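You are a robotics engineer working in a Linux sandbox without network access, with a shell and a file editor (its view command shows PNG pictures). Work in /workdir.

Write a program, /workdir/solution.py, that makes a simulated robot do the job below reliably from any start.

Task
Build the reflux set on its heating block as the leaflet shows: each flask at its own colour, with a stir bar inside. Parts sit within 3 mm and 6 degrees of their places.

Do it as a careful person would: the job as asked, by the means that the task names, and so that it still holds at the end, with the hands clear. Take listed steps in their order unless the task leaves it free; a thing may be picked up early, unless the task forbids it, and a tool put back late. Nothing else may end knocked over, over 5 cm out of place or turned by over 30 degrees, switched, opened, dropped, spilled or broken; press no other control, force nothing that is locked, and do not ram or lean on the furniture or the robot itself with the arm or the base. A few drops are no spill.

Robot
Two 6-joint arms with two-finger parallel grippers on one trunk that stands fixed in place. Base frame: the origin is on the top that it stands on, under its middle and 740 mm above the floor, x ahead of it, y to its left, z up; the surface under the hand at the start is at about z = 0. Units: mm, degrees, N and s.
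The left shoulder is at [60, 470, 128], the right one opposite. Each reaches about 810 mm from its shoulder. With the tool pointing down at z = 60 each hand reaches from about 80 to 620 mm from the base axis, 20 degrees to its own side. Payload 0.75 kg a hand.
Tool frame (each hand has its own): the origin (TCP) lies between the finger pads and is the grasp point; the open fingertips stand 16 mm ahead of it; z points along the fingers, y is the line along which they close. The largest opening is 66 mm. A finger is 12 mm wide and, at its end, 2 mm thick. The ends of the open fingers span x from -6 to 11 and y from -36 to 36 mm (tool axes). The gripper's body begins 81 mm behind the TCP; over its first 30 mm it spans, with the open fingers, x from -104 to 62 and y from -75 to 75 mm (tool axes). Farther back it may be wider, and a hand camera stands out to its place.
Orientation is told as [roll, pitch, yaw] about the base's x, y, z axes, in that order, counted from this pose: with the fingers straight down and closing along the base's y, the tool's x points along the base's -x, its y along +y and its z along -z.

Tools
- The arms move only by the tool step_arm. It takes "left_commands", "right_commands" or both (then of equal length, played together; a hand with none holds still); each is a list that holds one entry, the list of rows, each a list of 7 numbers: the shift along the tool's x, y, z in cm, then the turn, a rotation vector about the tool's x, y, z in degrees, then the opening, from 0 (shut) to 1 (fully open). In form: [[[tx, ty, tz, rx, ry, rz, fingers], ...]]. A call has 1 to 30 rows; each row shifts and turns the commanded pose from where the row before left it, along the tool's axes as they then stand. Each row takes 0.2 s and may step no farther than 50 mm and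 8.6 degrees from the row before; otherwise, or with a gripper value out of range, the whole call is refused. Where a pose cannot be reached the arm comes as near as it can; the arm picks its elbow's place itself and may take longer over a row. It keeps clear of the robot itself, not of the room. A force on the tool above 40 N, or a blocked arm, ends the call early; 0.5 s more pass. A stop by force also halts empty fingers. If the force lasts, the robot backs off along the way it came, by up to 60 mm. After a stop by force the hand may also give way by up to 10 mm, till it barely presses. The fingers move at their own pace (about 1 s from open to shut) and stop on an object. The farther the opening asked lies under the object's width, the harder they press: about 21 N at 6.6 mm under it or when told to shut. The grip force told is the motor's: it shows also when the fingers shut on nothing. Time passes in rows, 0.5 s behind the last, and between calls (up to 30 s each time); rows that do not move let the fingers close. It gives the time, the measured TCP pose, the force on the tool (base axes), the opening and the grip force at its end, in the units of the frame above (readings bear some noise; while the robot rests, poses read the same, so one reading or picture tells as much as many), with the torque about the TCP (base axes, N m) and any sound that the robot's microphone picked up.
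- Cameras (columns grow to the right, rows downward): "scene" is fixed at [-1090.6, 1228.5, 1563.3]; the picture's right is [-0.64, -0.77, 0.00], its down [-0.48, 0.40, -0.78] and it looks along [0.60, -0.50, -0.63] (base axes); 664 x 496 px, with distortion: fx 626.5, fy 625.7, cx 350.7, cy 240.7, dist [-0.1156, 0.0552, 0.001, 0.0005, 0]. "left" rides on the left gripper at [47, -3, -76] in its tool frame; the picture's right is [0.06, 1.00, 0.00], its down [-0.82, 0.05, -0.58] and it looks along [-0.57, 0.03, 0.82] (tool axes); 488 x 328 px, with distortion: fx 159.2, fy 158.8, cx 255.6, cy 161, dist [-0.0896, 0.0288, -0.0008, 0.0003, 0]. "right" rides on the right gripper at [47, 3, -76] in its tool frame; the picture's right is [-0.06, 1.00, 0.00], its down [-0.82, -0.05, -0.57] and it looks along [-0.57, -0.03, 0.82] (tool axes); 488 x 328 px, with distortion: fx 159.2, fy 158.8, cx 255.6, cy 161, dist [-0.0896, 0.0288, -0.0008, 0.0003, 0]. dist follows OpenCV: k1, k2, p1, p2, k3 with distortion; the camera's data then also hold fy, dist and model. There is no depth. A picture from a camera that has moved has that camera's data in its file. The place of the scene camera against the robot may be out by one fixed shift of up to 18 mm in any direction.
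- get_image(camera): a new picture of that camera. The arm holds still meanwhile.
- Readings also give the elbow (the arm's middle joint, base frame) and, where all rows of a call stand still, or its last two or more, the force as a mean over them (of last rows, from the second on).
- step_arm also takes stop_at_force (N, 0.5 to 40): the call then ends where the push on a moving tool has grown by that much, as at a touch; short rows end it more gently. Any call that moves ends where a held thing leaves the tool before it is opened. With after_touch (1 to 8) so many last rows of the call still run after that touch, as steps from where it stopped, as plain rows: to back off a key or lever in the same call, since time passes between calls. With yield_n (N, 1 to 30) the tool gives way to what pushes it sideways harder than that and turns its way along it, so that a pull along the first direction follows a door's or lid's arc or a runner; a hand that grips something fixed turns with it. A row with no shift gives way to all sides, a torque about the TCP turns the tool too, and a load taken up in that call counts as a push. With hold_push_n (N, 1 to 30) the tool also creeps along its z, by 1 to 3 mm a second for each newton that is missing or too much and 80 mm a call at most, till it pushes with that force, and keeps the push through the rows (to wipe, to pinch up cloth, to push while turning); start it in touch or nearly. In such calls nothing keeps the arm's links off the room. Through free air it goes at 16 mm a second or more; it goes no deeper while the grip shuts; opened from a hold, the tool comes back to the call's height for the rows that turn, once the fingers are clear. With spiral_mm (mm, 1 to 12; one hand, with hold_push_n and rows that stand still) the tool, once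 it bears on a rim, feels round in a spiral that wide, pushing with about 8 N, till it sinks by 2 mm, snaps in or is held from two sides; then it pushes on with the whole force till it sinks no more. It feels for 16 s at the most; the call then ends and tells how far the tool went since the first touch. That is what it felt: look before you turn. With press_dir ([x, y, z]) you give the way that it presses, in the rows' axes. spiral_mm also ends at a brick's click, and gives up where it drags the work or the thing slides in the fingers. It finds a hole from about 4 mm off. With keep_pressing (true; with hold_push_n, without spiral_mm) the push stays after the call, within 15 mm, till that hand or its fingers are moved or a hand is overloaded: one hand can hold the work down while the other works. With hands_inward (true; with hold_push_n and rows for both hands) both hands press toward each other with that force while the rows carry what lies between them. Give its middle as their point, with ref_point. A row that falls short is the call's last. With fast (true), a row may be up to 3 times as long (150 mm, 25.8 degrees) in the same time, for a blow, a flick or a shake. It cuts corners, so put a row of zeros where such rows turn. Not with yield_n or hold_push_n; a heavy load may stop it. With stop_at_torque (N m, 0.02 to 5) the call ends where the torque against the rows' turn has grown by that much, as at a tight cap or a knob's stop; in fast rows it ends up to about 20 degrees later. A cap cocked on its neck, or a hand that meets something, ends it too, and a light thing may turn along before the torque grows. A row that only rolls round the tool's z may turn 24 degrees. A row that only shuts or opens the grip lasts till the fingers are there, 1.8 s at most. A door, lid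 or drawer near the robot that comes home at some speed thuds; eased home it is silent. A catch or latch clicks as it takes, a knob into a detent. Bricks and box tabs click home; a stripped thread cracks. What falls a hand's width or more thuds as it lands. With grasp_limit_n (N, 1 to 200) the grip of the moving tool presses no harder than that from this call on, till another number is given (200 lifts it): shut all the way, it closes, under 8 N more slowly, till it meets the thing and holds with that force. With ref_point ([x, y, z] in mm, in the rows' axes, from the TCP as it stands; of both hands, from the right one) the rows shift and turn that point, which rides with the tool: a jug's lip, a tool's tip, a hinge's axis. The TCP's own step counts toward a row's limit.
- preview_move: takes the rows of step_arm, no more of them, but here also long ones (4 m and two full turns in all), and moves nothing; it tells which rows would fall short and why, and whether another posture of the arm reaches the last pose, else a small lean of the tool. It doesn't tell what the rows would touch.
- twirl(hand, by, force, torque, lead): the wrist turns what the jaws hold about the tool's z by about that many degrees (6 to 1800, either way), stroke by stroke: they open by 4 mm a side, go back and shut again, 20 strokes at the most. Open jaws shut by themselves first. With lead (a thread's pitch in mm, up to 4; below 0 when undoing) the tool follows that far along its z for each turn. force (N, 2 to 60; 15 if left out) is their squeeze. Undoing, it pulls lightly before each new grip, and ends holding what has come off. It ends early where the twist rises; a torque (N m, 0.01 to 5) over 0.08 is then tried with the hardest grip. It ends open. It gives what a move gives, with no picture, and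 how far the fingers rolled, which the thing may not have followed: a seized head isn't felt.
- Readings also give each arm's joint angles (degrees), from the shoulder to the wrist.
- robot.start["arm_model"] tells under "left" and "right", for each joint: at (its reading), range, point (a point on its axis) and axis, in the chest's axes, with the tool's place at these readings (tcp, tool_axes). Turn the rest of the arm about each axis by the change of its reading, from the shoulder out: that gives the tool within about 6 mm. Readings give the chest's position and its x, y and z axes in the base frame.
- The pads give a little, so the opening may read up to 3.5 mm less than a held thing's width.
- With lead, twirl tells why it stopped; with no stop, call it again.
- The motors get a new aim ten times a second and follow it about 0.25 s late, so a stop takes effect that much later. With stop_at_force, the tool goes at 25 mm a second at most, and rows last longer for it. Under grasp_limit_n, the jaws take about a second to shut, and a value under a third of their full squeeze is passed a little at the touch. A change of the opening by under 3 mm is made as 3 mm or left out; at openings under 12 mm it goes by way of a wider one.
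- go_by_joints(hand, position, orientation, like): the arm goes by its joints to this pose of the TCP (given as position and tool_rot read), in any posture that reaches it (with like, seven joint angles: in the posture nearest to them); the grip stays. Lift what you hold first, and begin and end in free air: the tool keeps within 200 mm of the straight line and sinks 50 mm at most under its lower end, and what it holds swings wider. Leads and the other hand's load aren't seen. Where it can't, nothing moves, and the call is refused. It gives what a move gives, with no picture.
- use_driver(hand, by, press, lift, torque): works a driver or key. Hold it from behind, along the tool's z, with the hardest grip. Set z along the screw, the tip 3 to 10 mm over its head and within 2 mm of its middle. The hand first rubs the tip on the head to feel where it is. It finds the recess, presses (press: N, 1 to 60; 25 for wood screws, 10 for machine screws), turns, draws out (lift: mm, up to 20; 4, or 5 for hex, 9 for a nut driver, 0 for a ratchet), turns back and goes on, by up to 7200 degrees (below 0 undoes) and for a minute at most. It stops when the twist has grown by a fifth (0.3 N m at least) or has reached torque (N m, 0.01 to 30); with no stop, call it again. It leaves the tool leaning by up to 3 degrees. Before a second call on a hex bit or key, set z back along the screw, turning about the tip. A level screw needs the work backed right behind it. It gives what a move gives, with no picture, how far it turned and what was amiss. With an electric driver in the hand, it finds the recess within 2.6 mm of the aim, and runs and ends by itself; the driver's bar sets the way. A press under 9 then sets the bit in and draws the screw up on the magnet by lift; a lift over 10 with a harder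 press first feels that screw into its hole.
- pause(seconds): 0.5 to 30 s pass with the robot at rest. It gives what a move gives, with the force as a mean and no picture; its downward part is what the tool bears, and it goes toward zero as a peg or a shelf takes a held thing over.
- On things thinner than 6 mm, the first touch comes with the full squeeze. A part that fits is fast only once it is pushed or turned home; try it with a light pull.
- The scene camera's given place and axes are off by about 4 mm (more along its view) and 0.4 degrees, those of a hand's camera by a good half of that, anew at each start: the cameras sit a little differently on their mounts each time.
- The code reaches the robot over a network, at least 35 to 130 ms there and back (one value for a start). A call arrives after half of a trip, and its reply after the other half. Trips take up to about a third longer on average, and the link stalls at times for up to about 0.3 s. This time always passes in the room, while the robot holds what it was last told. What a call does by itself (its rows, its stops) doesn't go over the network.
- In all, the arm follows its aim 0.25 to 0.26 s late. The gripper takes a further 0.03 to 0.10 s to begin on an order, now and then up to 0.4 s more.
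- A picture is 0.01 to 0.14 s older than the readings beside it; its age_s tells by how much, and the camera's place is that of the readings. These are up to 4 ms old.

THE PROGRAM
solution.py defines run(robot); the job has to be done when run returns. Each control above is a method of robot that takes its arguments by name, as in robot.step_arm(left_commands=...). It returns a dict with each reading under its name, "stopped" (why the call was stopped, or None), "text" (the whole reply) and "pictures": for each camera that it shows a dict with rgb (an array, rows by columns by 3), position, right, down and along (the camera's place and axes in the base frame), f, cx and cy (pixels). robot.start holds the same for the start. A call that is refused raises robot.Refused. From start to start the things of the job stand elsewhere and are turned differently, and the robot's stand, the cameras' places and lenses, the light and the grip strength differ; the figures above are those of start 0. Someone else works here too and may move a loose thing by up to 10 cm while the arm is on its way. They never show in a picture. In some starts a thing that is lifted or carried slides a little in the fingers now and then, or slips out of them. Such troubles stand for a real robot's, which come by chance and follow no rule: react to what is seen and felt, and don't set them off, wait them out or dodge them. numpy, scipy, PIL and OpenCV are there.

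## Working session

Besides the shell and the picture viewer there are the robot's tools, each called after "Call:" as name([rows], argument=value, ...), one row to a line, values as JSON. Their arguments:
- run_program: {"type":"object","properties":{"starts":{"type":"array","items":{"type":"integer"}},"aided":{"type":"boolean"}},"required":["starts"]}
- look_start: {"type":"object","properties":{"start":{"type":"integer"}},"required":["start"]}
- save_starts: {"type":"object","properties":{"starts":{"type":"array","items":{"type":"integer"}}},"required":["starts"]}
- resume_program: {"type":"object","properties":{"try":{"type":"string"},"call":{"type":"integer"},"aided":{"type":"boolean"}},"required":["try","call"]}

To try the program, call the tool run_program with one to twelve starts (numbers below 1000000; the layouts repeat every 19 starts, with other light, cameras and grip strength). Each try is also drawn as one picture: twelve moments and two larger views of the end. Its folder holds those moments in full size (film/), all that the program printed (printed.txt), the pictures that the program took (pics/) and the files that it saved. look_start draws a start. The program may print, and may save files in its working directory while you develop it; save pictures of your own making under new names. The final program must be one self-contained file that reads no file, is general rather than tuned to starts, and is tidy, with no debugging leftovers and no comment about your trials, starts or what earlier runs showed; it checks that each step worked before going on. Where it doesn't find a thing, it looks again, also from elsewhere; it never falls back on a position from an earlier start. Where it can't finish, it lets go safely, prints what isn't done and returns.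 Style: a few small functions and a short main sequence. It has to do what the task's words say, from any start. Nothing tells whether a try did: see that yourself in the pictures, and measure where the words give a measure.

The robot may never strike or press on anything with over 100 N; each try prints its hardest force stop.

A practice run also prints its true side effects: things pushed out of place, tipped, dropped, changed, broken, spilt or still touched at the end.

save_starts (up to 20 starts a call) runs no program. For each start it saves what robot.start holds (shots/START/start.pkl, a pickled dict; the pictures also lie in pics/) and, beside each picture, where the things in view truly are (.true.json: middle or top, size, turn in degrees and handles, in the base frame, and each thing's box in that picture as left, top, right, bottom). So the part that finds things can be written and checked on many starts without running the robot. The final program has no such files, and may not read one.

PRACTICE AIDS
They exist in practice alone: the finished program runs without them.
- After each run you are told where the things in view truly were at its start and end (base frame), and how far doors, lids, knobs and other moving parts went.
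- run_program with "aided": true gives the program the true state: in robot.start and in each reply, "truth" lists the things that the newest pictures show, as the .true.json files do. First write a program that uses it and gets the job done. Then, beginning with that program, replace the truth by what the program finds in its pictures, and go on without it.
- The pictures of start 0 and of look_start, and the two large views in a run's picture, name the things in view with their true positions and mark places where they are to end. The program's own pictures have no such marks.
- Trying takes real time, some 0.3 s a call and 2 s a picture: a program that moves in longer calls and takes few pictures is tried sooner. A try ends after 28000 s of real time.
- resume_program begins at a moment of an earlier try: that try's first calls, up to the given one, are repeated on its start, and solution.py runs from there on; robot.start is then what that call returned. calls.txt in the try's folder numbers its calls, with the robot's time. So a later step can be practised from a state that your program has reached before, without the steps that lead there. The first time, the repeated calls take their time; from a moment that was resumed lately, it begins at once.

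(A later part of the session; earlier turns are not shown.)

View /workdir/runs/009_start12/film.png

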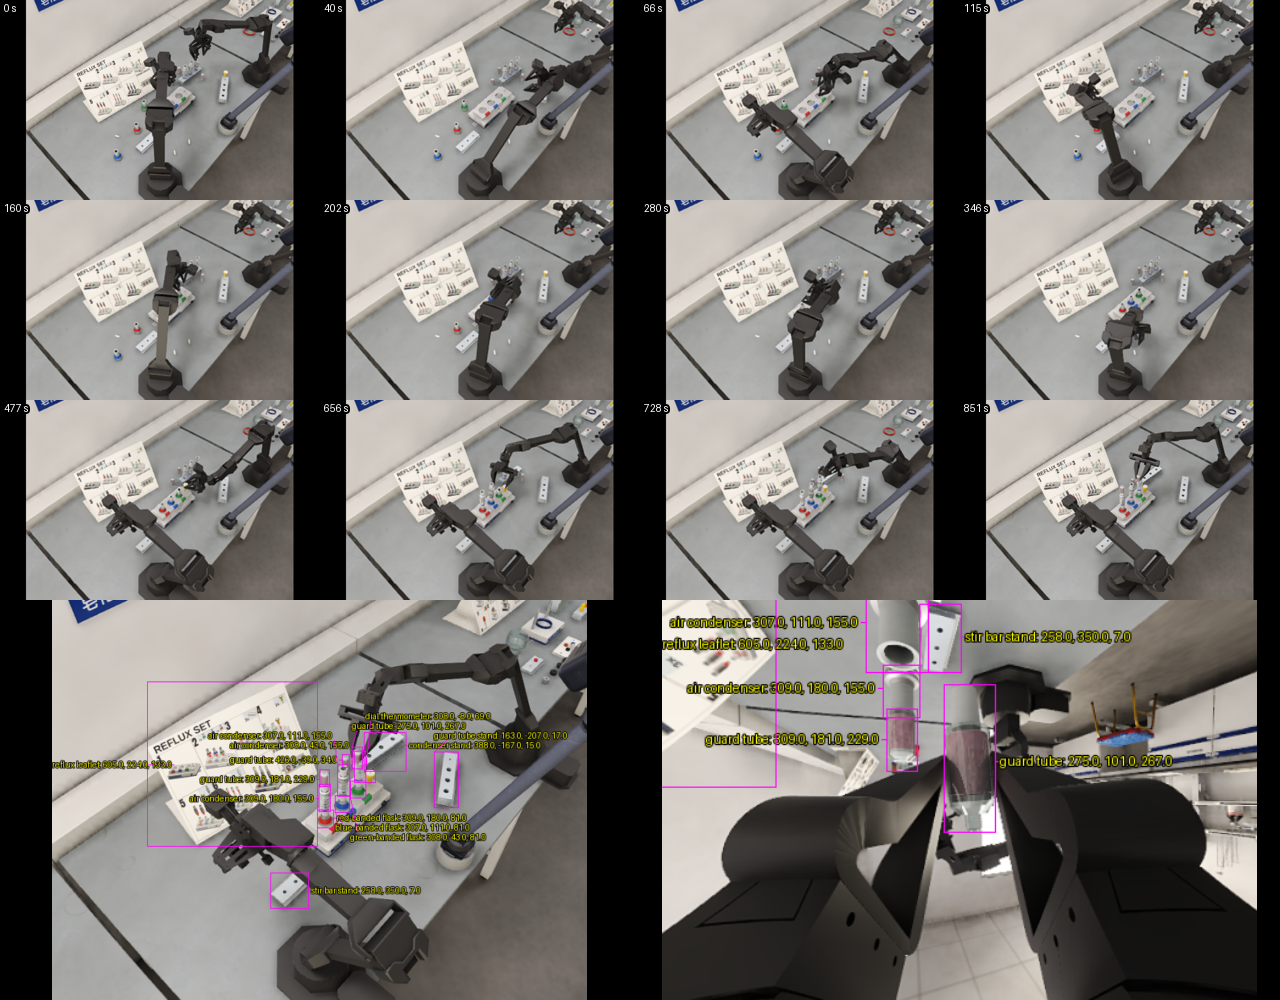

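```bash
cd /workdir; ls -la src dev runs; cat build.sh; cat src/a_core.py src/b_arm.py
```

```text
dev:
total 6532
drwxr-xr-x  3 agent agent    4096 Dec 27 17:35 .
drwxr-xr-x 10 agent agent    4096 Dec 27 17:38 ..
drwxr-xr-x  2 agent agent    4096 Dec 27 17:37 __pycache__
-rw-r--r--  1 agent agent    6219 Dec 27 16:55 blk.py
-rw-r--r--  1 agent agent     927 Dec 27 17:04 blk2.py
-rw-r--r--  1 agent agent     893 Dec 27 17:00 blkall.py
-rw-r--r--  1 agent agent     508 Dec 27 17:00 blocks.json
-rw-r--r--  1 agent agent     779 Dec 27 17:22 cal3.pkl
-rw-r--r--  1 agent agent    1091 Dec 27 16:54 cam.py
-rw-r--r--  1 agent agent    1930 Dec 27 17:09 close.py
-rw-r--r--  1 agent agent    2119 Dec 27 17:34 dv.py
-rw-r--r--  1 agent agent    3583 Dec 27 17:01 expl.py
-rw-r--r--  1 agent agent    1094 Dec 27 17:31 fake.py
-rw-r--r--  1 agent agent 1467212 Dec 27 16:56 fit3.pkl
-rw-r--r--  1 agent agent 5066920 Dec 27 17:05 fitall.pkl
-rw-r--r--  1 agent agent     983 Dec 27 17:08 fric.py
-rw-r--r--  1 agent agent    1721 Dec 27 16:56 kerr.py
-rw-r--r--  1 agent agent    1968 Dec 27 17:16 kerr2.py
-rw-r--r--  1 agent agent    1551 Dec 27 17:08 kin.py
-rw-r--r--  1 agent agent     974 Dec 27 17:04 ld.py
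-rw-r--r--  1 agent agent    1735 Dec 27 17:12 prof.py
-rw-r--r--  1 agent agent    1500 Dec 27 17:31 rec.py
-rw-r--r--  1 agent agent   43368 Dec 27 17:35 sol.py
-rw-r--r--  1 agent agent    1038 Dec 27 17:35 t.py
-rw-r--r--  1 agent agent    1867 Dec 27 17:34 tune.py
-rw-r--r--  1 agent agent     411 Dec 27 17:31 x1.py
-rw-r--r--  1 agent agent    2761 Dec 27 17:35 x2.py

runs:
total 48
drwxr-xr-x 12 agent agent 4096 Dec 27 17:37 .
drwxr-xr-x 10 agent agent 4096 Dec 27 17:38 ..
drwxr-xr-x  4 agent agent 4096 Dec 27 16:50 002_start1
drwxr-xr-x  4 agent agent 4096 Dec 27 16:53 003_start1
drwxr-xr-x  4 agent agent 4096 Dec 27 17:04 005_start12
drwxr-xr-x  4 agent agent 4096 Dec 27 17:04 005_start3
drwxr-xr-x  4 agent agent 4096 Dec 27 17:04 005_start9
drwxr-xr-x  4 agent agent 4096 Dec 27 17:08 006_start3
drwxr-xr-x  4 agent agent 4096 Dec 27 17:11 007_start3
drwxr-xr-x  4 agent agent 4096 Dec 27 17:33 008_start12
drwxr-xr-x  4 agent agent 4096 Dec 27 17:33 008_start3
drwxr-xr-x  4 agent agent 4096 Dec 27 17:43 009_start12

src:
total 64
drwxr-xr-x  2 agent agent  4096 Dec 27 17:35 .
drwxr-xr-x 10 agent agent  4096 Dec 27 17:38 ..
-rw-r--r--  1 agent agent  3193 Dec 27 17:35 a_core.py
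-rw-r--r--  1 agent agent  4629 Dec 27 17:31 b_arm.py
-rw-r--r--  1 agent agent 10816 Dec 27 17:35 c_view.py
-rw-r--r--  1 agent agent  8216 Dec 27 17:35 d_parts.py
-rw-r--r--  1 agent agent  6494 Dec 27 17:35 e_plan.py
-rw-r--r--  1 agent agent  2741 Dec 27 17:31 g_job.py
-rw-r--r--  1 agent agent  7279 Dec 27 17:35 h_hands.py
#!/bin/sh
cd /workdir; cat src/[a-z]_*.py > dev/sol.py
"""Builds the reflux set on its heating block, using the two hand cameras.

Lengths are in mm and angles in degrees. A pose is a 4 x 4 matrix; most functions also take stacks of them.
"""
from copy import copy
from itertools import product

import cv2
import numpy as np
from numpy.linalg import inv, norm
from scipy.ndimage import maximum_filter
from scipy.optimize import least_squares
from scipy.spatial.transform import Rotation

X, Y, Z = np.eye(3)


class Failed(Exception):
    """A step did not work; the text says what went wrong."""


# ---------------------------------------------------------------- poses

def pose(place=(0, 0, 0), turn=(0, 0, 0)):
    place, turn = np.broadcast_arrays(np.array(place, float), np.array(turn, float))
    out = np.tile(np.eye(4), (*place.shape[:-1], 1, 1))
    out[..., :3, :3] = Rotation.from_rotvec(np.radians(turn).reshape(-1, 3)).as_matrix().reshape(*place.shape, 3)
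    out[..., :3, 3] = place
    return out


def shift(axis, length):
    return pose(np.multiply.outer(length, axis))


def spin(axis, angle):
    return pose(turn=np.multiply.outer(angle, axis))


def carry(frame, points):
    return points @ frame[..., :3, :3].swapaxes(-1, -2) + frame[..., None, :3, 3]


def turn_of(frame):
    return Rotation.from_matrix(frame[:3, :3]).as_rotvec(degrees=True)


def unit(vectors):
    return vectors / (norm(vectors, axis=-1, keepdims=True) + 1e-9)


def tilt_of(frame):
    return np.degrees(np.arccos(np.clip(frame[..., 2, 2], -1, 1)))


# ---------------------------------------------------------------- kinematics

DOWN = spin(Y, 180)
UPPER_ARM, FOREARM = np.hypot(60, 300), 300
TOOL = pose((199.5, 0, 0), (0, 90, 0))
JOINT_LOW, JOINT_HIGH = np.array([[-170, -98, 20, -165, 16, -169], [170, 66, 150, 165, 121, 169]])


def shoulder(side):
    return np.array([60, 470 * side, 127.9])


def links(side, joints):
    """Poses of the upper arm, the forearm and the tool."""
    q = np.moveaxis(joints, -1, 0)
    upper = pose(shoulder(side)) @ spin(Z, -side * q[0]) @ spin(Y, q[1])
    fore = upper @ pose((60, 0, 300)) @ spin(Y, q[2] - 90) @ spin(X, -side * q[3])
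    return upper, fore, fore @ shift(X, FOREARM) @ spin(Y, q[4]) @ spin(X, -side * q[5]) @ TOOL


def solve(side, tool):
    """Joint angles for a tool pose, with the elbow up."""
    wrist = tool @ inv(TOOL)
    x, y, z = np.moveaxis(wrist[..., :3, 3] - shoulder(side), -1, 0)
    span = np.clip(np.sqrt(x * x + y * y + z * z), 10, UPPER_ARM + FOREARM - 0.01)
    heading, rise = np.degrees(np.arctan2(y, x)), np.degrees(np.arctan2(z, np.hypot(x, y)))
    upper = rise + np.degrees(np.arccos((span ** 2 + UPPER_ARM ** 2 - FOREARM ** 2) / (2 * span * UPPER_ARM)))
    fore = rise - np.degrees(np.arccos((span ** 2 + FOREARM ** 2 - UPPER_ARM ** 2) / (2 * span * FOREARM)))
    m = spin(Y, fore) @ spin(Z, -heading) @ wrist
    roll, bend, twist = np.degrees([np.arctan2(m[..., 1, 0], -m[..., 2, 0]), np.arccos(np.clip(m[..., 0, 0], -1, 1)),
                                    np.arctan2(m[..., 0, 1], m[..., 0, 2])])
    lift = np.degrees(np.arctan2(300, 60)) - upper
    return np.stack([-side * heading, lift, 90 - lift - fore, -side * roll, bend, -side * twist], -1)


# ---------------------------------------------------------------- moving an arm

OPEN = 66
FRICTION = np.array([0.25, 0.58, 0.45, 0.14, 0.12, 0.28])  # how far each joint trails its aim while it turns
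ARM_ERRORS = [0.5, 0.5, 0.5, 3, 2, 3] + [3, 3, 3, 0.15, 0.15, 0.15] + [5, 5, 1.5, 0.3, 0.3]  # usual sizes, see Arm.adopt


class Arm:
    """Keeps track of one arm's commanded and true joints and steers it through its friction."""

    def __init__(self, robot, name, side):
        self.robot, self.name, self.side = robot, name, side
        self.adopt(np.zeros(len(ARM_ERRORS)))
        self.sag = np.array([0, 1.0, 0.6, 0, 0, 0])
        self.opening, self.load, self.grip = OPEN, None, None  # grip: the load's pose in the tool frame
        place = np.add(robot.start[name + "_position"], 15 * Z)
        self.aim = solve(side, pose(place) @ DOWN)
        self.read(robot.go_by_joints(hand=name, position=place.tolist(), orientation=[0, 0, 0]))

    def adopt(self, errors):
        """Takes on the errors of the joint readings, of the camera's place and of the arm's own place."""
        self.offset, self.mount = errors[:6], pose(errors[6:9], errors[9:12])
        self.base = pose(shoulder(self.side) + errors[12:15], (*errors[15:], 0)) @ pose(-shoulder(self.side))

    def links(self, joints):
        return [self.base @ link for link in links(self.side, joints)]

    def solve(self, tool):
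        return solve(self.side, inv(self.base) @ tool)

    def read(self, reply):
        turn = Rotation.from_euler("xyz", reply[self.name + "_tool_rot"], degrees=True).as_rotvec(degrees=True)
        self.motors = solve(self.side, pose(reply[self.name + "_position"], turn) @ DOWN)
        self.gap = reply[self.name + "_finger_gap"]

    @property
    def joints(self):
        return self.motors + self.offset

    @property
    def tool(self):
        return self.links(self.joints)[2]

    def send(self, aims):
        """Runs through commanded joint angles, one a row."""
        for first in range(0, len(aims), 30):
            tools = links(self.side, np.array([self.aim, *aims[first:first + 30]]))[2]
            rows = [[*(step[:3, 3] / 10).tolist(), *turn_of(step).tolist(), float(self.opening / OPEN)]
                    for step in inv(tools[:-1]) @ tools[1:]]
            reply = self.robot.step_arm(**{self.name + "_commands": [rows]})
            self.read(reply)
            self.aim = aims[first + len(rows) - 1]
            if "measured one" in reply["text"] or np.abs(self.aim - self.motors)[:3].max() > 5:
                self.aim = self.motors
            if reply["stopped"]:
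                raise Failed(f"the {self.name} arm was stopped: {reply['stopped']}")

    def follow(self, path, pace=40):
        """Moves through true joint angles, at most pace mm a row, leading each joint by its friction."""
        start, lead, aims = self.joints, self.aim - self.motors, []
        for goal in path:
            change = goal - start
            wanted = np.sign(change) * FRICTION - self.sag
            lead = np.where((np.abs(change) > 0.02) & ((wanted - lead) * change > 0), wanted, lead)
            last, aim = aims[-1] if aims else self.aim, goal - self.offset + lead
            tools = links(self.side, np.linspace(last, aim, 13))[2]
            steps = inv(tools[:-1]) @ tools[1:]
            rows = 12 * max(max(norm(step[:3, 3]) / pace, norm(turn_of(step)) / (pace / 5.5)) for step in steps)
            aims += list(np.linspace(last, aim, int(rows) + 2)[1:])
            start = goal
        before = self.motors
        self.send(aims)
        turning = (np.abs(change) > 0.2) & (np.abs(self.motors - before) > 0.2)
        self.sag += 0.6 * turning * (self.motors - self.aim + np.sign(change) * FRICTION - self.sag)

    def slide(self, tool, pace=15):
        """Moves the tool along a straight line."""
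        way = inv(self.tool) @ tool
        shares = np.linspace(0, 1, int(norm(way[:3, 3]) / pace) + 2)[1:, None]
        self.follow(self.solve(self.tool @ pose(shares * way[:3, 3], shares * turn_of(way))), pace)

    def settle(self, tool, within=1.0, point=(0, 0, 0), tries=6):
        """Corrects the pose until a point of the tool frame is within so many mm of its place."""
        for _ in range(tries):
            if norm((self.tool - tool) @ [*point, 1]) < within:
                break
            self.follow([self.solve(tool)])

    def fingers(self, opening, wait=2):
        self.opening = min(opening, OPEN)
        self.send([self.aim] * wait)

    def look(self):
        return View(self, self.robot.get_image(camera=self.name)["pictures"][self.name])
```

```bash
cd /workdir; cat src/c_view.py src/d_parts.py
```

```text
# ---------------------------------------------------------------- pictures and fitting shapes to them

class View:
    """A hand camera's picture, scaled so that its usual grey is (1, 1, 1), with the fingers masked."""

    def __init__(self, arm, picture):
        self.arm, self.motors = arm, arm.motors
        self.centre, self.focus = np.array([picture["cx"], picture["cy"]]) - 0.5, np.array([picture["f"], picture["fy"]])
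        self.distortion = picture["dist"]
        axes = Rotation.from_matrix(np.transpose([picture[name] for name in ("right", "down", "along")]))
        self.on_tool = inv(links(arm.side, arm.motors)[2]) @ pose(picture["position"], axes.as_rotvec(degrees=True))
        rgb = cv2.GaussianBlur(np.float32(picture["rgb"]), (0, 0), 0.7) + 1
        level = rgb.max(2)
        dark = np.uint8(level < 0.36 * np.percentile(level, 80))
        _, patches = cv2.connectedComponents(cv2.morphologyEx(dark, cv2.MORPH_OPEN, np.ones((5, 5))))
        fingers = np.isin(patches, patches[-15:][patches[-15:] > 0])
        self.clear = cv2.erode(np.uint8(~fingers), np.ones((3, 3)))
        free = rgb[~fingers]
        self.rgb = rgb / (np.median(free / free.mean(1, keepdims=True), axis=0) * np.median(free.mean(1)))
        self.correct()

    def correct(self):
        self.tool = self.arm.links(self.motors + self.arm.offset)[2]
        self.camera = self.tool @ self.arm.mount @ self.on_tool

    def from_hand(self):
        """The same picture with the camera placed in the tool's frame, for what the hand holds."""
        other = copy(self)
        other.camera = inv(self.tool) @ self.camera
        return other

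    def project(self, points):
        local = (points - self.camera[:3, 3]) @ self.camera[:3, :3]
        x, y = np.moveaxis(local[..., :2] / np.maximum(local[..., 2:], 0.3 * norm(local, axis=-1, keepdims=True)), -1, 0)
        k1, k2, p1, p2, k3 = self.distortion
        r = x * x + y * y
        scale = 1 + r * (k1 + r * (k2 + r * k3)) + 2 * (p1 * y + p2 * x)
        pixels = np.stack([x * scale + p2 * r, y * scale + p1 * r], -1) * self.focus + self.centre
        return np.where(local[..., 2:] > 0.35 * norm(local, axis=-1, keepdims=True), pixels, -1000)

    def sample(self, pixels):
        """Colours at a grid of pixels, and whether the room is seen there."""
        pixels = np.float32(pixels)
        return (cv2.remap(self.rgb, pixels, None, cv2.INTER_LINEAR, borderMode=cv2.BORDER_REPLICATE),
                cv2.remap(self.clear, pixels, None, cv2.INTER_NEAREST) > 0)


def is_colour(tint):
    return np.abs(tint).max(1) > 0.5


def match(view, shape, frame, reach):
    """Looks across each visible edge of the shape for the picture's edge, up to reach pixels away.

    An edge is a point, its direction, the way outward and a tint: how its inside differs in colour from its
    outside, or zero if that isn't known. Gives the points, the pixels found, the normals and weights.
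    """
    points, along, outward, tint = shape.edges(carry(inv(frame), view.camera[:3, 3][None])[0])
    pixels, ahead, beside = view.project(carry(frame, np.array([points, points + along / 9, points + outward / 9])))
    normals = unit(ahead - pixels)[:, ::-1] * (1, -1)
    normals *= np.where(((beside - pixels) * normals).sum(1, keepdims=True) < 0, -1, 1)
    steps = np.arange(-reach - 1, reach + 1.1, 0.5)
    colour, clear = view.sample(pixels[:, None] + normals[:, None] * steps[:, None])
    fall = (colour[:, :-2] - colour[:, 2:]) * (clear[:, :-2] & clear[:, 2:])[..., None]
    slope = np.where(tint.any(1)[:, None], np.einsum("nsc,nc->ns", fall, unit(tint)), norm(fall, axis=2))
    middle, steps = slope[:, 1:-1], steps[2:-2]
    peaks = middle * ((middle >= slope[:, :-2]) & (middle >= slope[:, 2:]) & (slope[:, :-2] * slope[:, 2:] > 0))
    best, each = (np.sqrt(peaks.clip(0)) * np.exp(-0.5 * (steps / reach) ** 2)).argmax(1), np.arange(len(points))
    before, peak, after = (slope[each, best + k] for k in range(3))
    found = steps[best] + 0.25 * (before - after) / np.minimum(before - 2 * peak + after, -1e-6)
    weights = (peaks[each, best] / np.where(is_colour(tint), 0.05, 0.15)).clip(0, 1)
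    seen = clear[:, np.abs(np.arange(clear.shape[1]) - clear.shape[1] // 2) <= 3].all(1)
    weights[weights < 0.2] = 0
    return points[seen], (pixels + normals * found[:, None])[seen], normals[seen], weights[seen]


def misses(view, frame, matches):
    points, pixels, normals, _ = matches
    return ((view.project(carry(frame, points)) - pixels) * normals).sum(1)


def descend(errors, values, weights, slack, scale):
    """Robust least squares in which each value is expected to be zero within its slack."""
    for _ in range(3):
        now = errors(values)
        slopes = np.array([(errors(values + step) - now) / 0.01 for step in 0.01 * np.eye(len(values))])
        weighted = slopes * weights / (1 + (now / scale) ** 2)
        information = weighted @ slopes.T + np.diag(1 / np.square(slack))
        values = values - np.linalg.solve(information, weighted @ now + values / np.square(slack))
    return values


def fit(shape, frame, views, slack, axes=None, reaches=(5, 3, 2, 2)):
    """Moves a shape's pose until its edges lie on those of the views.

    slack says how far it may shift along and turn about the axes (by default the base's, through its middle).
    Gives the pose and the share of its edges that were found there.
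    """
    axes = pose(carry(frame, shape.middle[None])[0]) if axes is None else axes
    values = np.zeros(6)

    def placed(v):
        return axes @ pose(v[:3], v[3:]) @ inv(axes) @ frame

    for reach in reaches:
        found = [match(view, shape, placed(values), reach) for view in views]
        weights = np.concatenate([m[3] for m in found])

        def errors(v):
            there = placed(v)
            return np.concatenate([misses(view, there, m) for view, m in zip(views, found)])

        values = descend(errors, values, weights, slack, reach / 4)
    hits = (np.abs(errors(values)) < 0.8) & (weights > 0)
    return placed(values), hits.sum() / max(len(hits), 40)


# ---------------------------------------------------------------- the heating block

TINTS = {"red": (2, -1, -1), "blue": (-1, 0, 1), "green": (-1, 2, -1), "yellow": (1, 1, -2), "pink": (3, -3, 0),
         "bright": (0.1, 0.1, 0.1), "dark": (-0.1, -0.1, -0.1), "plain": (0, 0, 0), "": (0, 0, 0)}
BLOCK_TOP, WELL_FLOOR = 62, 46
WELLS = {"red": 68, "blue": 0, "green": -68}
PROBE_HOLE = -120


class Block:
    """The block's edges. Its origin is on the table under the middle well; x points away from the labels."""

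    middle = np.array([0, 0, BLOCK_TOP])

    def __init__(self):
        self.rows = []
        angles = np.radians(np.arange(0, 360, 15))
        for colour, y in WELLS.items():
            self.outline([(21.9 * np.cos(a), y + 21.9 * np.sin(a), BLOCK_TOP) for a in angles])
            self.outline([(x, y + 15.85 * side, BLOCK_TOP) for x, side in ((-38.6, -1), (-26.3, -1), (-26.3, 1), (-38.6, 1))],
                         colour, closed=False, pitch=3)
        self.outline([(37.85 * a, y, BLOCK_TOP) for a, y in ((-1, -101.5), (1, -101.5), (1, 108.1), (-1, 108.1))], closed=False)
        self.outline([(37.85 * a, y, 58) for a, y in ((-1, -104), (-1, -137.2), (1, -137.2), (1, -104))], closed=False)
        self.outline([(60 * a, y, 32.3) for a, y in ((-1, -147), (1, -147), (1, 123), (-1, 123))])
        for low, high in ((-101, -85), (-51, -17), (17, 51), (85, 108)):
            self.outline([(-37.85, high, BLOCK_TOP), (-37.85, low, BLOCK_TOP)], closed=False)
        self.rows = np.array(self.rows).swapaxes(0, 1)

    def outline(self, corners, tint="", closed=True, pitch=7):
        corners = np.array(corners + corners[:closed], float)
        for a, b in zip(corners, corners[1:]):
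            count = int(norm(b - a) / pitch) + 1
            self.rows += [(a + (b - a) * (k + 0.5) / count, unit(b - a), np.cross(unit(b - a), Z), TINTS[tint])
                          for k in range(count)]

    def edges(self, eye):
        points = self.rows[0]
        on_the_way = points + (eye - points) * ((BLOCK_TOP - 4 - points[:, 2:]) / (eye[2] - points[:, 2:]))
        hidden = (points[:, 2] < 40) & (np.abs(on_the_way[:, :2] - (0, -14)) < (40, 125)).all(1)
        return self.rows[:, ~hidden]


BLOCK = Block()


def colourfulness(rgb, name):
    """How strongly pixels show a pure colour: 0 for grey or another hue."""
    r, g, b = np.moveaxis(rgb / (rgb.mean(-1, keepdims=True) + 0.15), -1, 0)
    return {"red": r - np.maximum(g, b) - np.abs(g - b), "green": g - np.maximum(r, b), "blue": b - np.maximum(r, g),
            "yellow": np.minimum(r, g) - b}[name].clip(0)


def find_block(view):
    """The block's pose as one view has it, or None: first by its three labels, then by its edges."""
    x, y = np.meshgrid(np.arange(60, 480, 2.0), np.arange(-200, 320, 2.0), indexing="ij")
    colour, clear = view.sample(view.project(np.stack([x, y, np.full_like(x, BLOCK_TOP - 2)], -1)))
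    marks = {name: cv2.blur(np.float32(colourfulness(colour, name).clip(0, 0.25) * clear), (13, 7)) for name in WELLS}
    best = (0.06, None)
    for yaw in range(-30, 31, 2):
        steps = {name: np.int32(np.rint(-(spin(Z, yaw) @ [-33, well, 0, 0])[:2] / 2)) for name, well in WELLS.items()}
        score = np.min([np.roll(marks[name], steps[name], (0, 1)) for name in WELLS], axis=0)
        score = cv2.blur(score, (5, 3))
        if score.max() > best[0]:
            best = (score.max(), pose((x.flat[score.argmax()], y.flat[score.argmax()], 0), yaw * Z))
    if best[1] is None:
        return None
    frame, share = fit(BLOCK, best[1], [view], (20, 20, 15, 4, 4, 4), reaches=(7, 6, 4, 3, 2, 2))
    return frame if share > 0.55 else None


def calibrate(arms, sightings):
    """Finds the joint offsets and camera places with which all (view, pose) sightings show one upright block."""
    first = sightings[0][1]
    guess = pose(first[:3, 3] * (1, 1, 0), turn_of(first) * Z)
    slack = [50, 50, 10] + 2 * ARM_ERRORS
    views, values = [view for view, _ in sightings], np.zeros(len(slack))
    found = [match(view, BLOCK, frame, 2) for view, frame in sightings]

    def adopt(v):
        for arm, own in zip(arms, np.split(v[3:], 2)):
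            arm.adopt(own)
        for view in views:
            view.correct()
        return pose((v[0], v[1], 0)) @ guess @ spin(Z, v[2])

    def errors(v):
        block = adopt(v)
        return np.concatenate([misses(view, block, m) for view, m in zip(views, found)])

    for scale in (20, 3, 0.7, 0.4):
        values = descend(errors, values, np.concatenate([m[3] for m in found]) / 2, slack, scale)
        if scale < 1:
            found = [match(view, BLOCK, adopt(values), 2) for view in views]
    return adopt(values)


# ---------------------------------------------------------------- the parts

class Kind:
    """A kind of round part, with its z axis up as it stands when built in.

    profile: from the foot round the outside, as (z, radius, look of the stretch that begins there); a stretch
        whose look is "" gives no dependable edge
    bulk: drums (from z, to z, radius) that hold it
    stances: ways it can rest, as (tilt, height of its foot, look and z of the spot by which it is then noticed)
    hold: z and width of the place to grip, and how far ahead of the TCP it is gripped
    leans: angles between the fingers and its axis, the best first
    """

    def __init__(self, name, profile, bulk, stances, hold, leans):
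        self.name, self.bulk, self.stances, self.leans = name, bulk, stances, leans
        self.hold, self.width, self.bite = hold
        self.balls = np.array([(0, 0, z, min(r, (high - low) / 2 + 3)) for low, high, r in bulk
                               for z in np.linspace(low + min(r, (high - low) / 2), high - min(r, (high - low) / 2), 4)])
        self.corners = np.array([row[:2] for row in profile], float)
        self.looks = [row[2] for row in profile[:-1]]
        self.length = self.corners[:, 0].max()
        self.middle = self.length / 2 * Z

    def radius(self, z):
        outside = self.corners[:self.corners[:, 0].argmax() + 1]
        return np.interp(z, outside[:, 0], outside[:, 1], left=0, right=0)

    def edges(self, eye):
        """The outline and the rings that are seen from the eye."""
        rows, runs = [], unit(np.diff(self.corners, axis=0))
        far, bearing = np.hypot(eye[0], eye[1]) + 1e-6, np.arctan2(eye[1], eye[0])
        tints = np.array([TINTS[look] for look in self.looks], float)

        def add(z, r, angle, along, outward, tint):
            out = np.stack([np.cos(angle), np.sin(angle), 0 * angle], -1)
            along = np.cross(Z, out) if along is None else along[0] * Z + along[1] * out
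            rows.append(np.array([z[:, None] * Z + r[:, None] * out, along, outward[0] * Z + outward[1] * out, tint + 0 * out]))

        for k, (dz, dr) in enumerate(runs):
            count = int(norm(self.corners[k + 1] - self.corners[k]) / 2.5) + 1
            z, r = np.linspace(self.corners[k], self.corners[k + 1], 2 * count + 1)[1::2].T
            grazing = (r + dr * (eye[2] - z) / max(dz, 1e-6)) / far
            if self.looks[k] and dz > 0.1 and np.abs(grazing).max() < 0.95:
                for side in (1, -1):
                    add(z, r, bearing + side * np.arccos(grazing), (dz, dr), (-dr, dz), tints[k])
        for k in range(1, len(runs)):
            z, r = self.corners[k]
            angle = bearing + np.linspace(0, 2 * np.pi, int(2 * r) + 4, endpoint=False)
            below, above = (dz * (far * np.cos(angle - bearing) - r) > dr * (eye[2] - z) for dz, dr in runs[k - 1:k + 1])
            marked = below & above & (tints[k - 1] != tints[k]).any()
            for seen, outward, tint in ((below & ~above & bool(self.looks[k - 1]), runs[k - 1], tints[k - 1]),
                                        (above & ~below & bool(self.looks[k]), -runs[k], tints[k]),
                                        (marked, runs[k - 1] + runs[k], tints[k - 1] - tints[k])):
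                add(np.full(seen.sum(), z), np.full(seen.sum(), r), angle[seen], None, outward, tint)
        rows = np.concatenate(rows, axis=1)
        sight = rows[0][:, None] + unit(eye - rows[0])[:, None] * np.arange(2, 80, 2)[:, None]
        return rows[:, ~(norm(sight[..., :2], axis=-1) < self.radius(sight[..., 2]) - 0.3).any(1)]


def flask(colour):
    return Kind(colour + " flask",
                [(0, 0, ""), (0, 17, ""), (5, 21, ""), (10, 21, ""), (20, 18.3, colour), (35.8, 12.7, "plain"),
                 (45.2, 9.3, "plain"), (66.5, 9.7, ""), (68, 10.6, "bright"), (68, 7.0, "dark"), (50, 6.3, "")],
                [(0, 24, 21), (24, 42, 16), (42, 68, 10)], [(0, 0, colour, 27), (100.6, 21.9, colour, 27)],
                (60, 19, 7), (40, 30, 50, 20, 60, 70))


FLASKS = {colour: flask(colour) for colour in WELLS}
BAR = Kind("stir bar",
           [(0, 0, "bright"), (0.3, 1.55, "bright"), (1.2, 2.85, "bright"), (2.5, 3.7, "bright"), (4, 4, "bright"),
            (21, 4, "bright"), (22.5, 3.7, "bright"), (23.8, 2.85, "bright"), (24.7, 1.55, "bright"), (25, 0, "")],
           [(0, 25, 4)], [(90, 4, "bright", 12.5), (0, 5.5, "bright", 19)], (17, 8, 13), (65, 70, 60, 75, 50, 40))
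THERMOMETER = Kind("thermometer",
                   [(0, 0, "plain"), (0, 1.3, "plain"), (25, 1.4, "yellow"), (25.2, 6.8, "yellow"), (49.6, 7, "yellow"),
                    (49.7, 13.6, "yellow"), (61, 14, "yellow"), (61, 12, "plain"), (61, 0, "")],
                   [(0, 25, 2), (25, 50, 7), (50, 61, 14)], [(76, 1.5, "yellow", 48), (0, 8.5, "yellow", 50)],
                   (55.5, 28, 6), (55, 45, 65, 35, 75))
CONDENSER = Kind("condenser",
                 [(0, 0, "plain"), (0, 6.3, "plain"), (20, 7.1, ""), (20.2, 10.7, "blue"), (27, 10.7, ""),
                  (28, 14, ""), (93, 14, ""), (98, 9.7, "plain"), (118.5, 9.8, ""), (120, 10.6, "bright"), (120, 7.0, "dark"), (102, 6.3, "")],
                 [(0, 20, 7.5), (20, 98, 14), (98, 120, 10)], [(0, 10, "dark", 120), (90, 14, "blue", 23.5)],
                 (70, 28, 4), (45, 55, 35, 65, 25, 75))
TUBE = Kind("guard tube",
            [(0, 0, "plain"), (0, 6.3, "plain"), (19, 7.1, ""), (21.7, 9.6, "pink"), (51.6, 9.6, ""),
             (55, 11, ""), (61, 3.7, "plain"), (68, 3.7, "plain"), (68, 0, "")],
            [(0, 19, 7.5), (19, 60, 11), (60, 68, 4)], [(0, 0, "pink", 36), (90, 11, "pink", 36), (45, 4.5, "pink", 36)],
            (40, 22, 7), (55, 45, 65, 35, 75))


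class Part:
    def __init__(self, kind, frame):
        self.kind, self.frame = kind, frame

    @property
    def middle(self):
        return self.frame[:3, 3] + self.frame[:3, 2] * self.kind.length / 2

    def solids(self):
        return [drum(self.frame, *size) for size in self.kind.bulk]


def contrast(kind, frame, views, shifts, blur):
    """How well the views show the kind's edges at a pose, for each shift of it; blur is the leeway in mm."""
    total, count = np.zeros(len(shifts)), np.zeros(len(shifts))
    for view in views:
        points, along, outward, tint = kind.edges(carry(inv(frame), view.camera[:3, 3][None])[0])[:, ::2]
        points, along, outward = carry(frame, points), along @ frame[:3, :3].T, outward @ frame[:3, :3].T
        sight = points - view.camera[:3, 3]
        across = unit(np.cross(sight, along)) * np.maximum(blur, norm(sight, axis=1, keepdims=True) / 130)
        across *= np.where((across * outward).sum(1, keepdims=True) < 0, -1, 1)
        (inner, clear), (outer, also) = (view.sample(view.project(shifts[:, None] + points + way)) for way in (-across, across))
        fall = (inner - outer) / (inner + outer + 0.4).mean(2, keepdims=True)
        strength = np.where(tint.any(1), (fall * unit(tint)).sum(2) / np.where(is_colour(tint), 0.05, 0.15), norm(fall, axis=2) / 0.4)
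        total += (np.tanh(strength) * (clear & also)).sum(1)
        count += (clear & also).sum(1)
    return total / (count + 15)


def stance_slack(frame):
    """How far a resting part's pose may be from its stance."""
    tilt = tilt_of(frame)
    return (8, 8, 2, 0.7, 0.7, 0.1) if tilt < 10 else (8, 8, 2, 1, 1, 8) if tilt > 70 else (8, 8, 4, 6, 6, 8)


def lock_on(kind, stance, spot, views, within=8):
    """The best fitting pose of a part that rests in a stance with its spot near a point, and the share of edges found."""
    tilt, foot, _, z = stance
    step = max(2, within / 4)
    shifts = combinations(*2 * [np.arange(-within, within + 0.1, step)], [0]).T
    tries = []
    for heading in range(0, 1 if tilt == 0 else 180 if kind is BAR else 360, 15):
        frame = pose(foot * Z) @ spin(Z, heading) @ spin(Y, tilt)
        frame = pose((spot - carry(frame, z * Z[None])[0]) * (1, 1, 0)) @ frame
        scores = contrast(kind, frame, views, shifts, 0.8 * step)
        tries.append((scores.max(), pose(shifts[scores.argmax()]) @ frame))
    frame = max(tries, key=lambda pair: pair[0])[1]
    return fit(kind, frame, views, stance_slack(frame))
```

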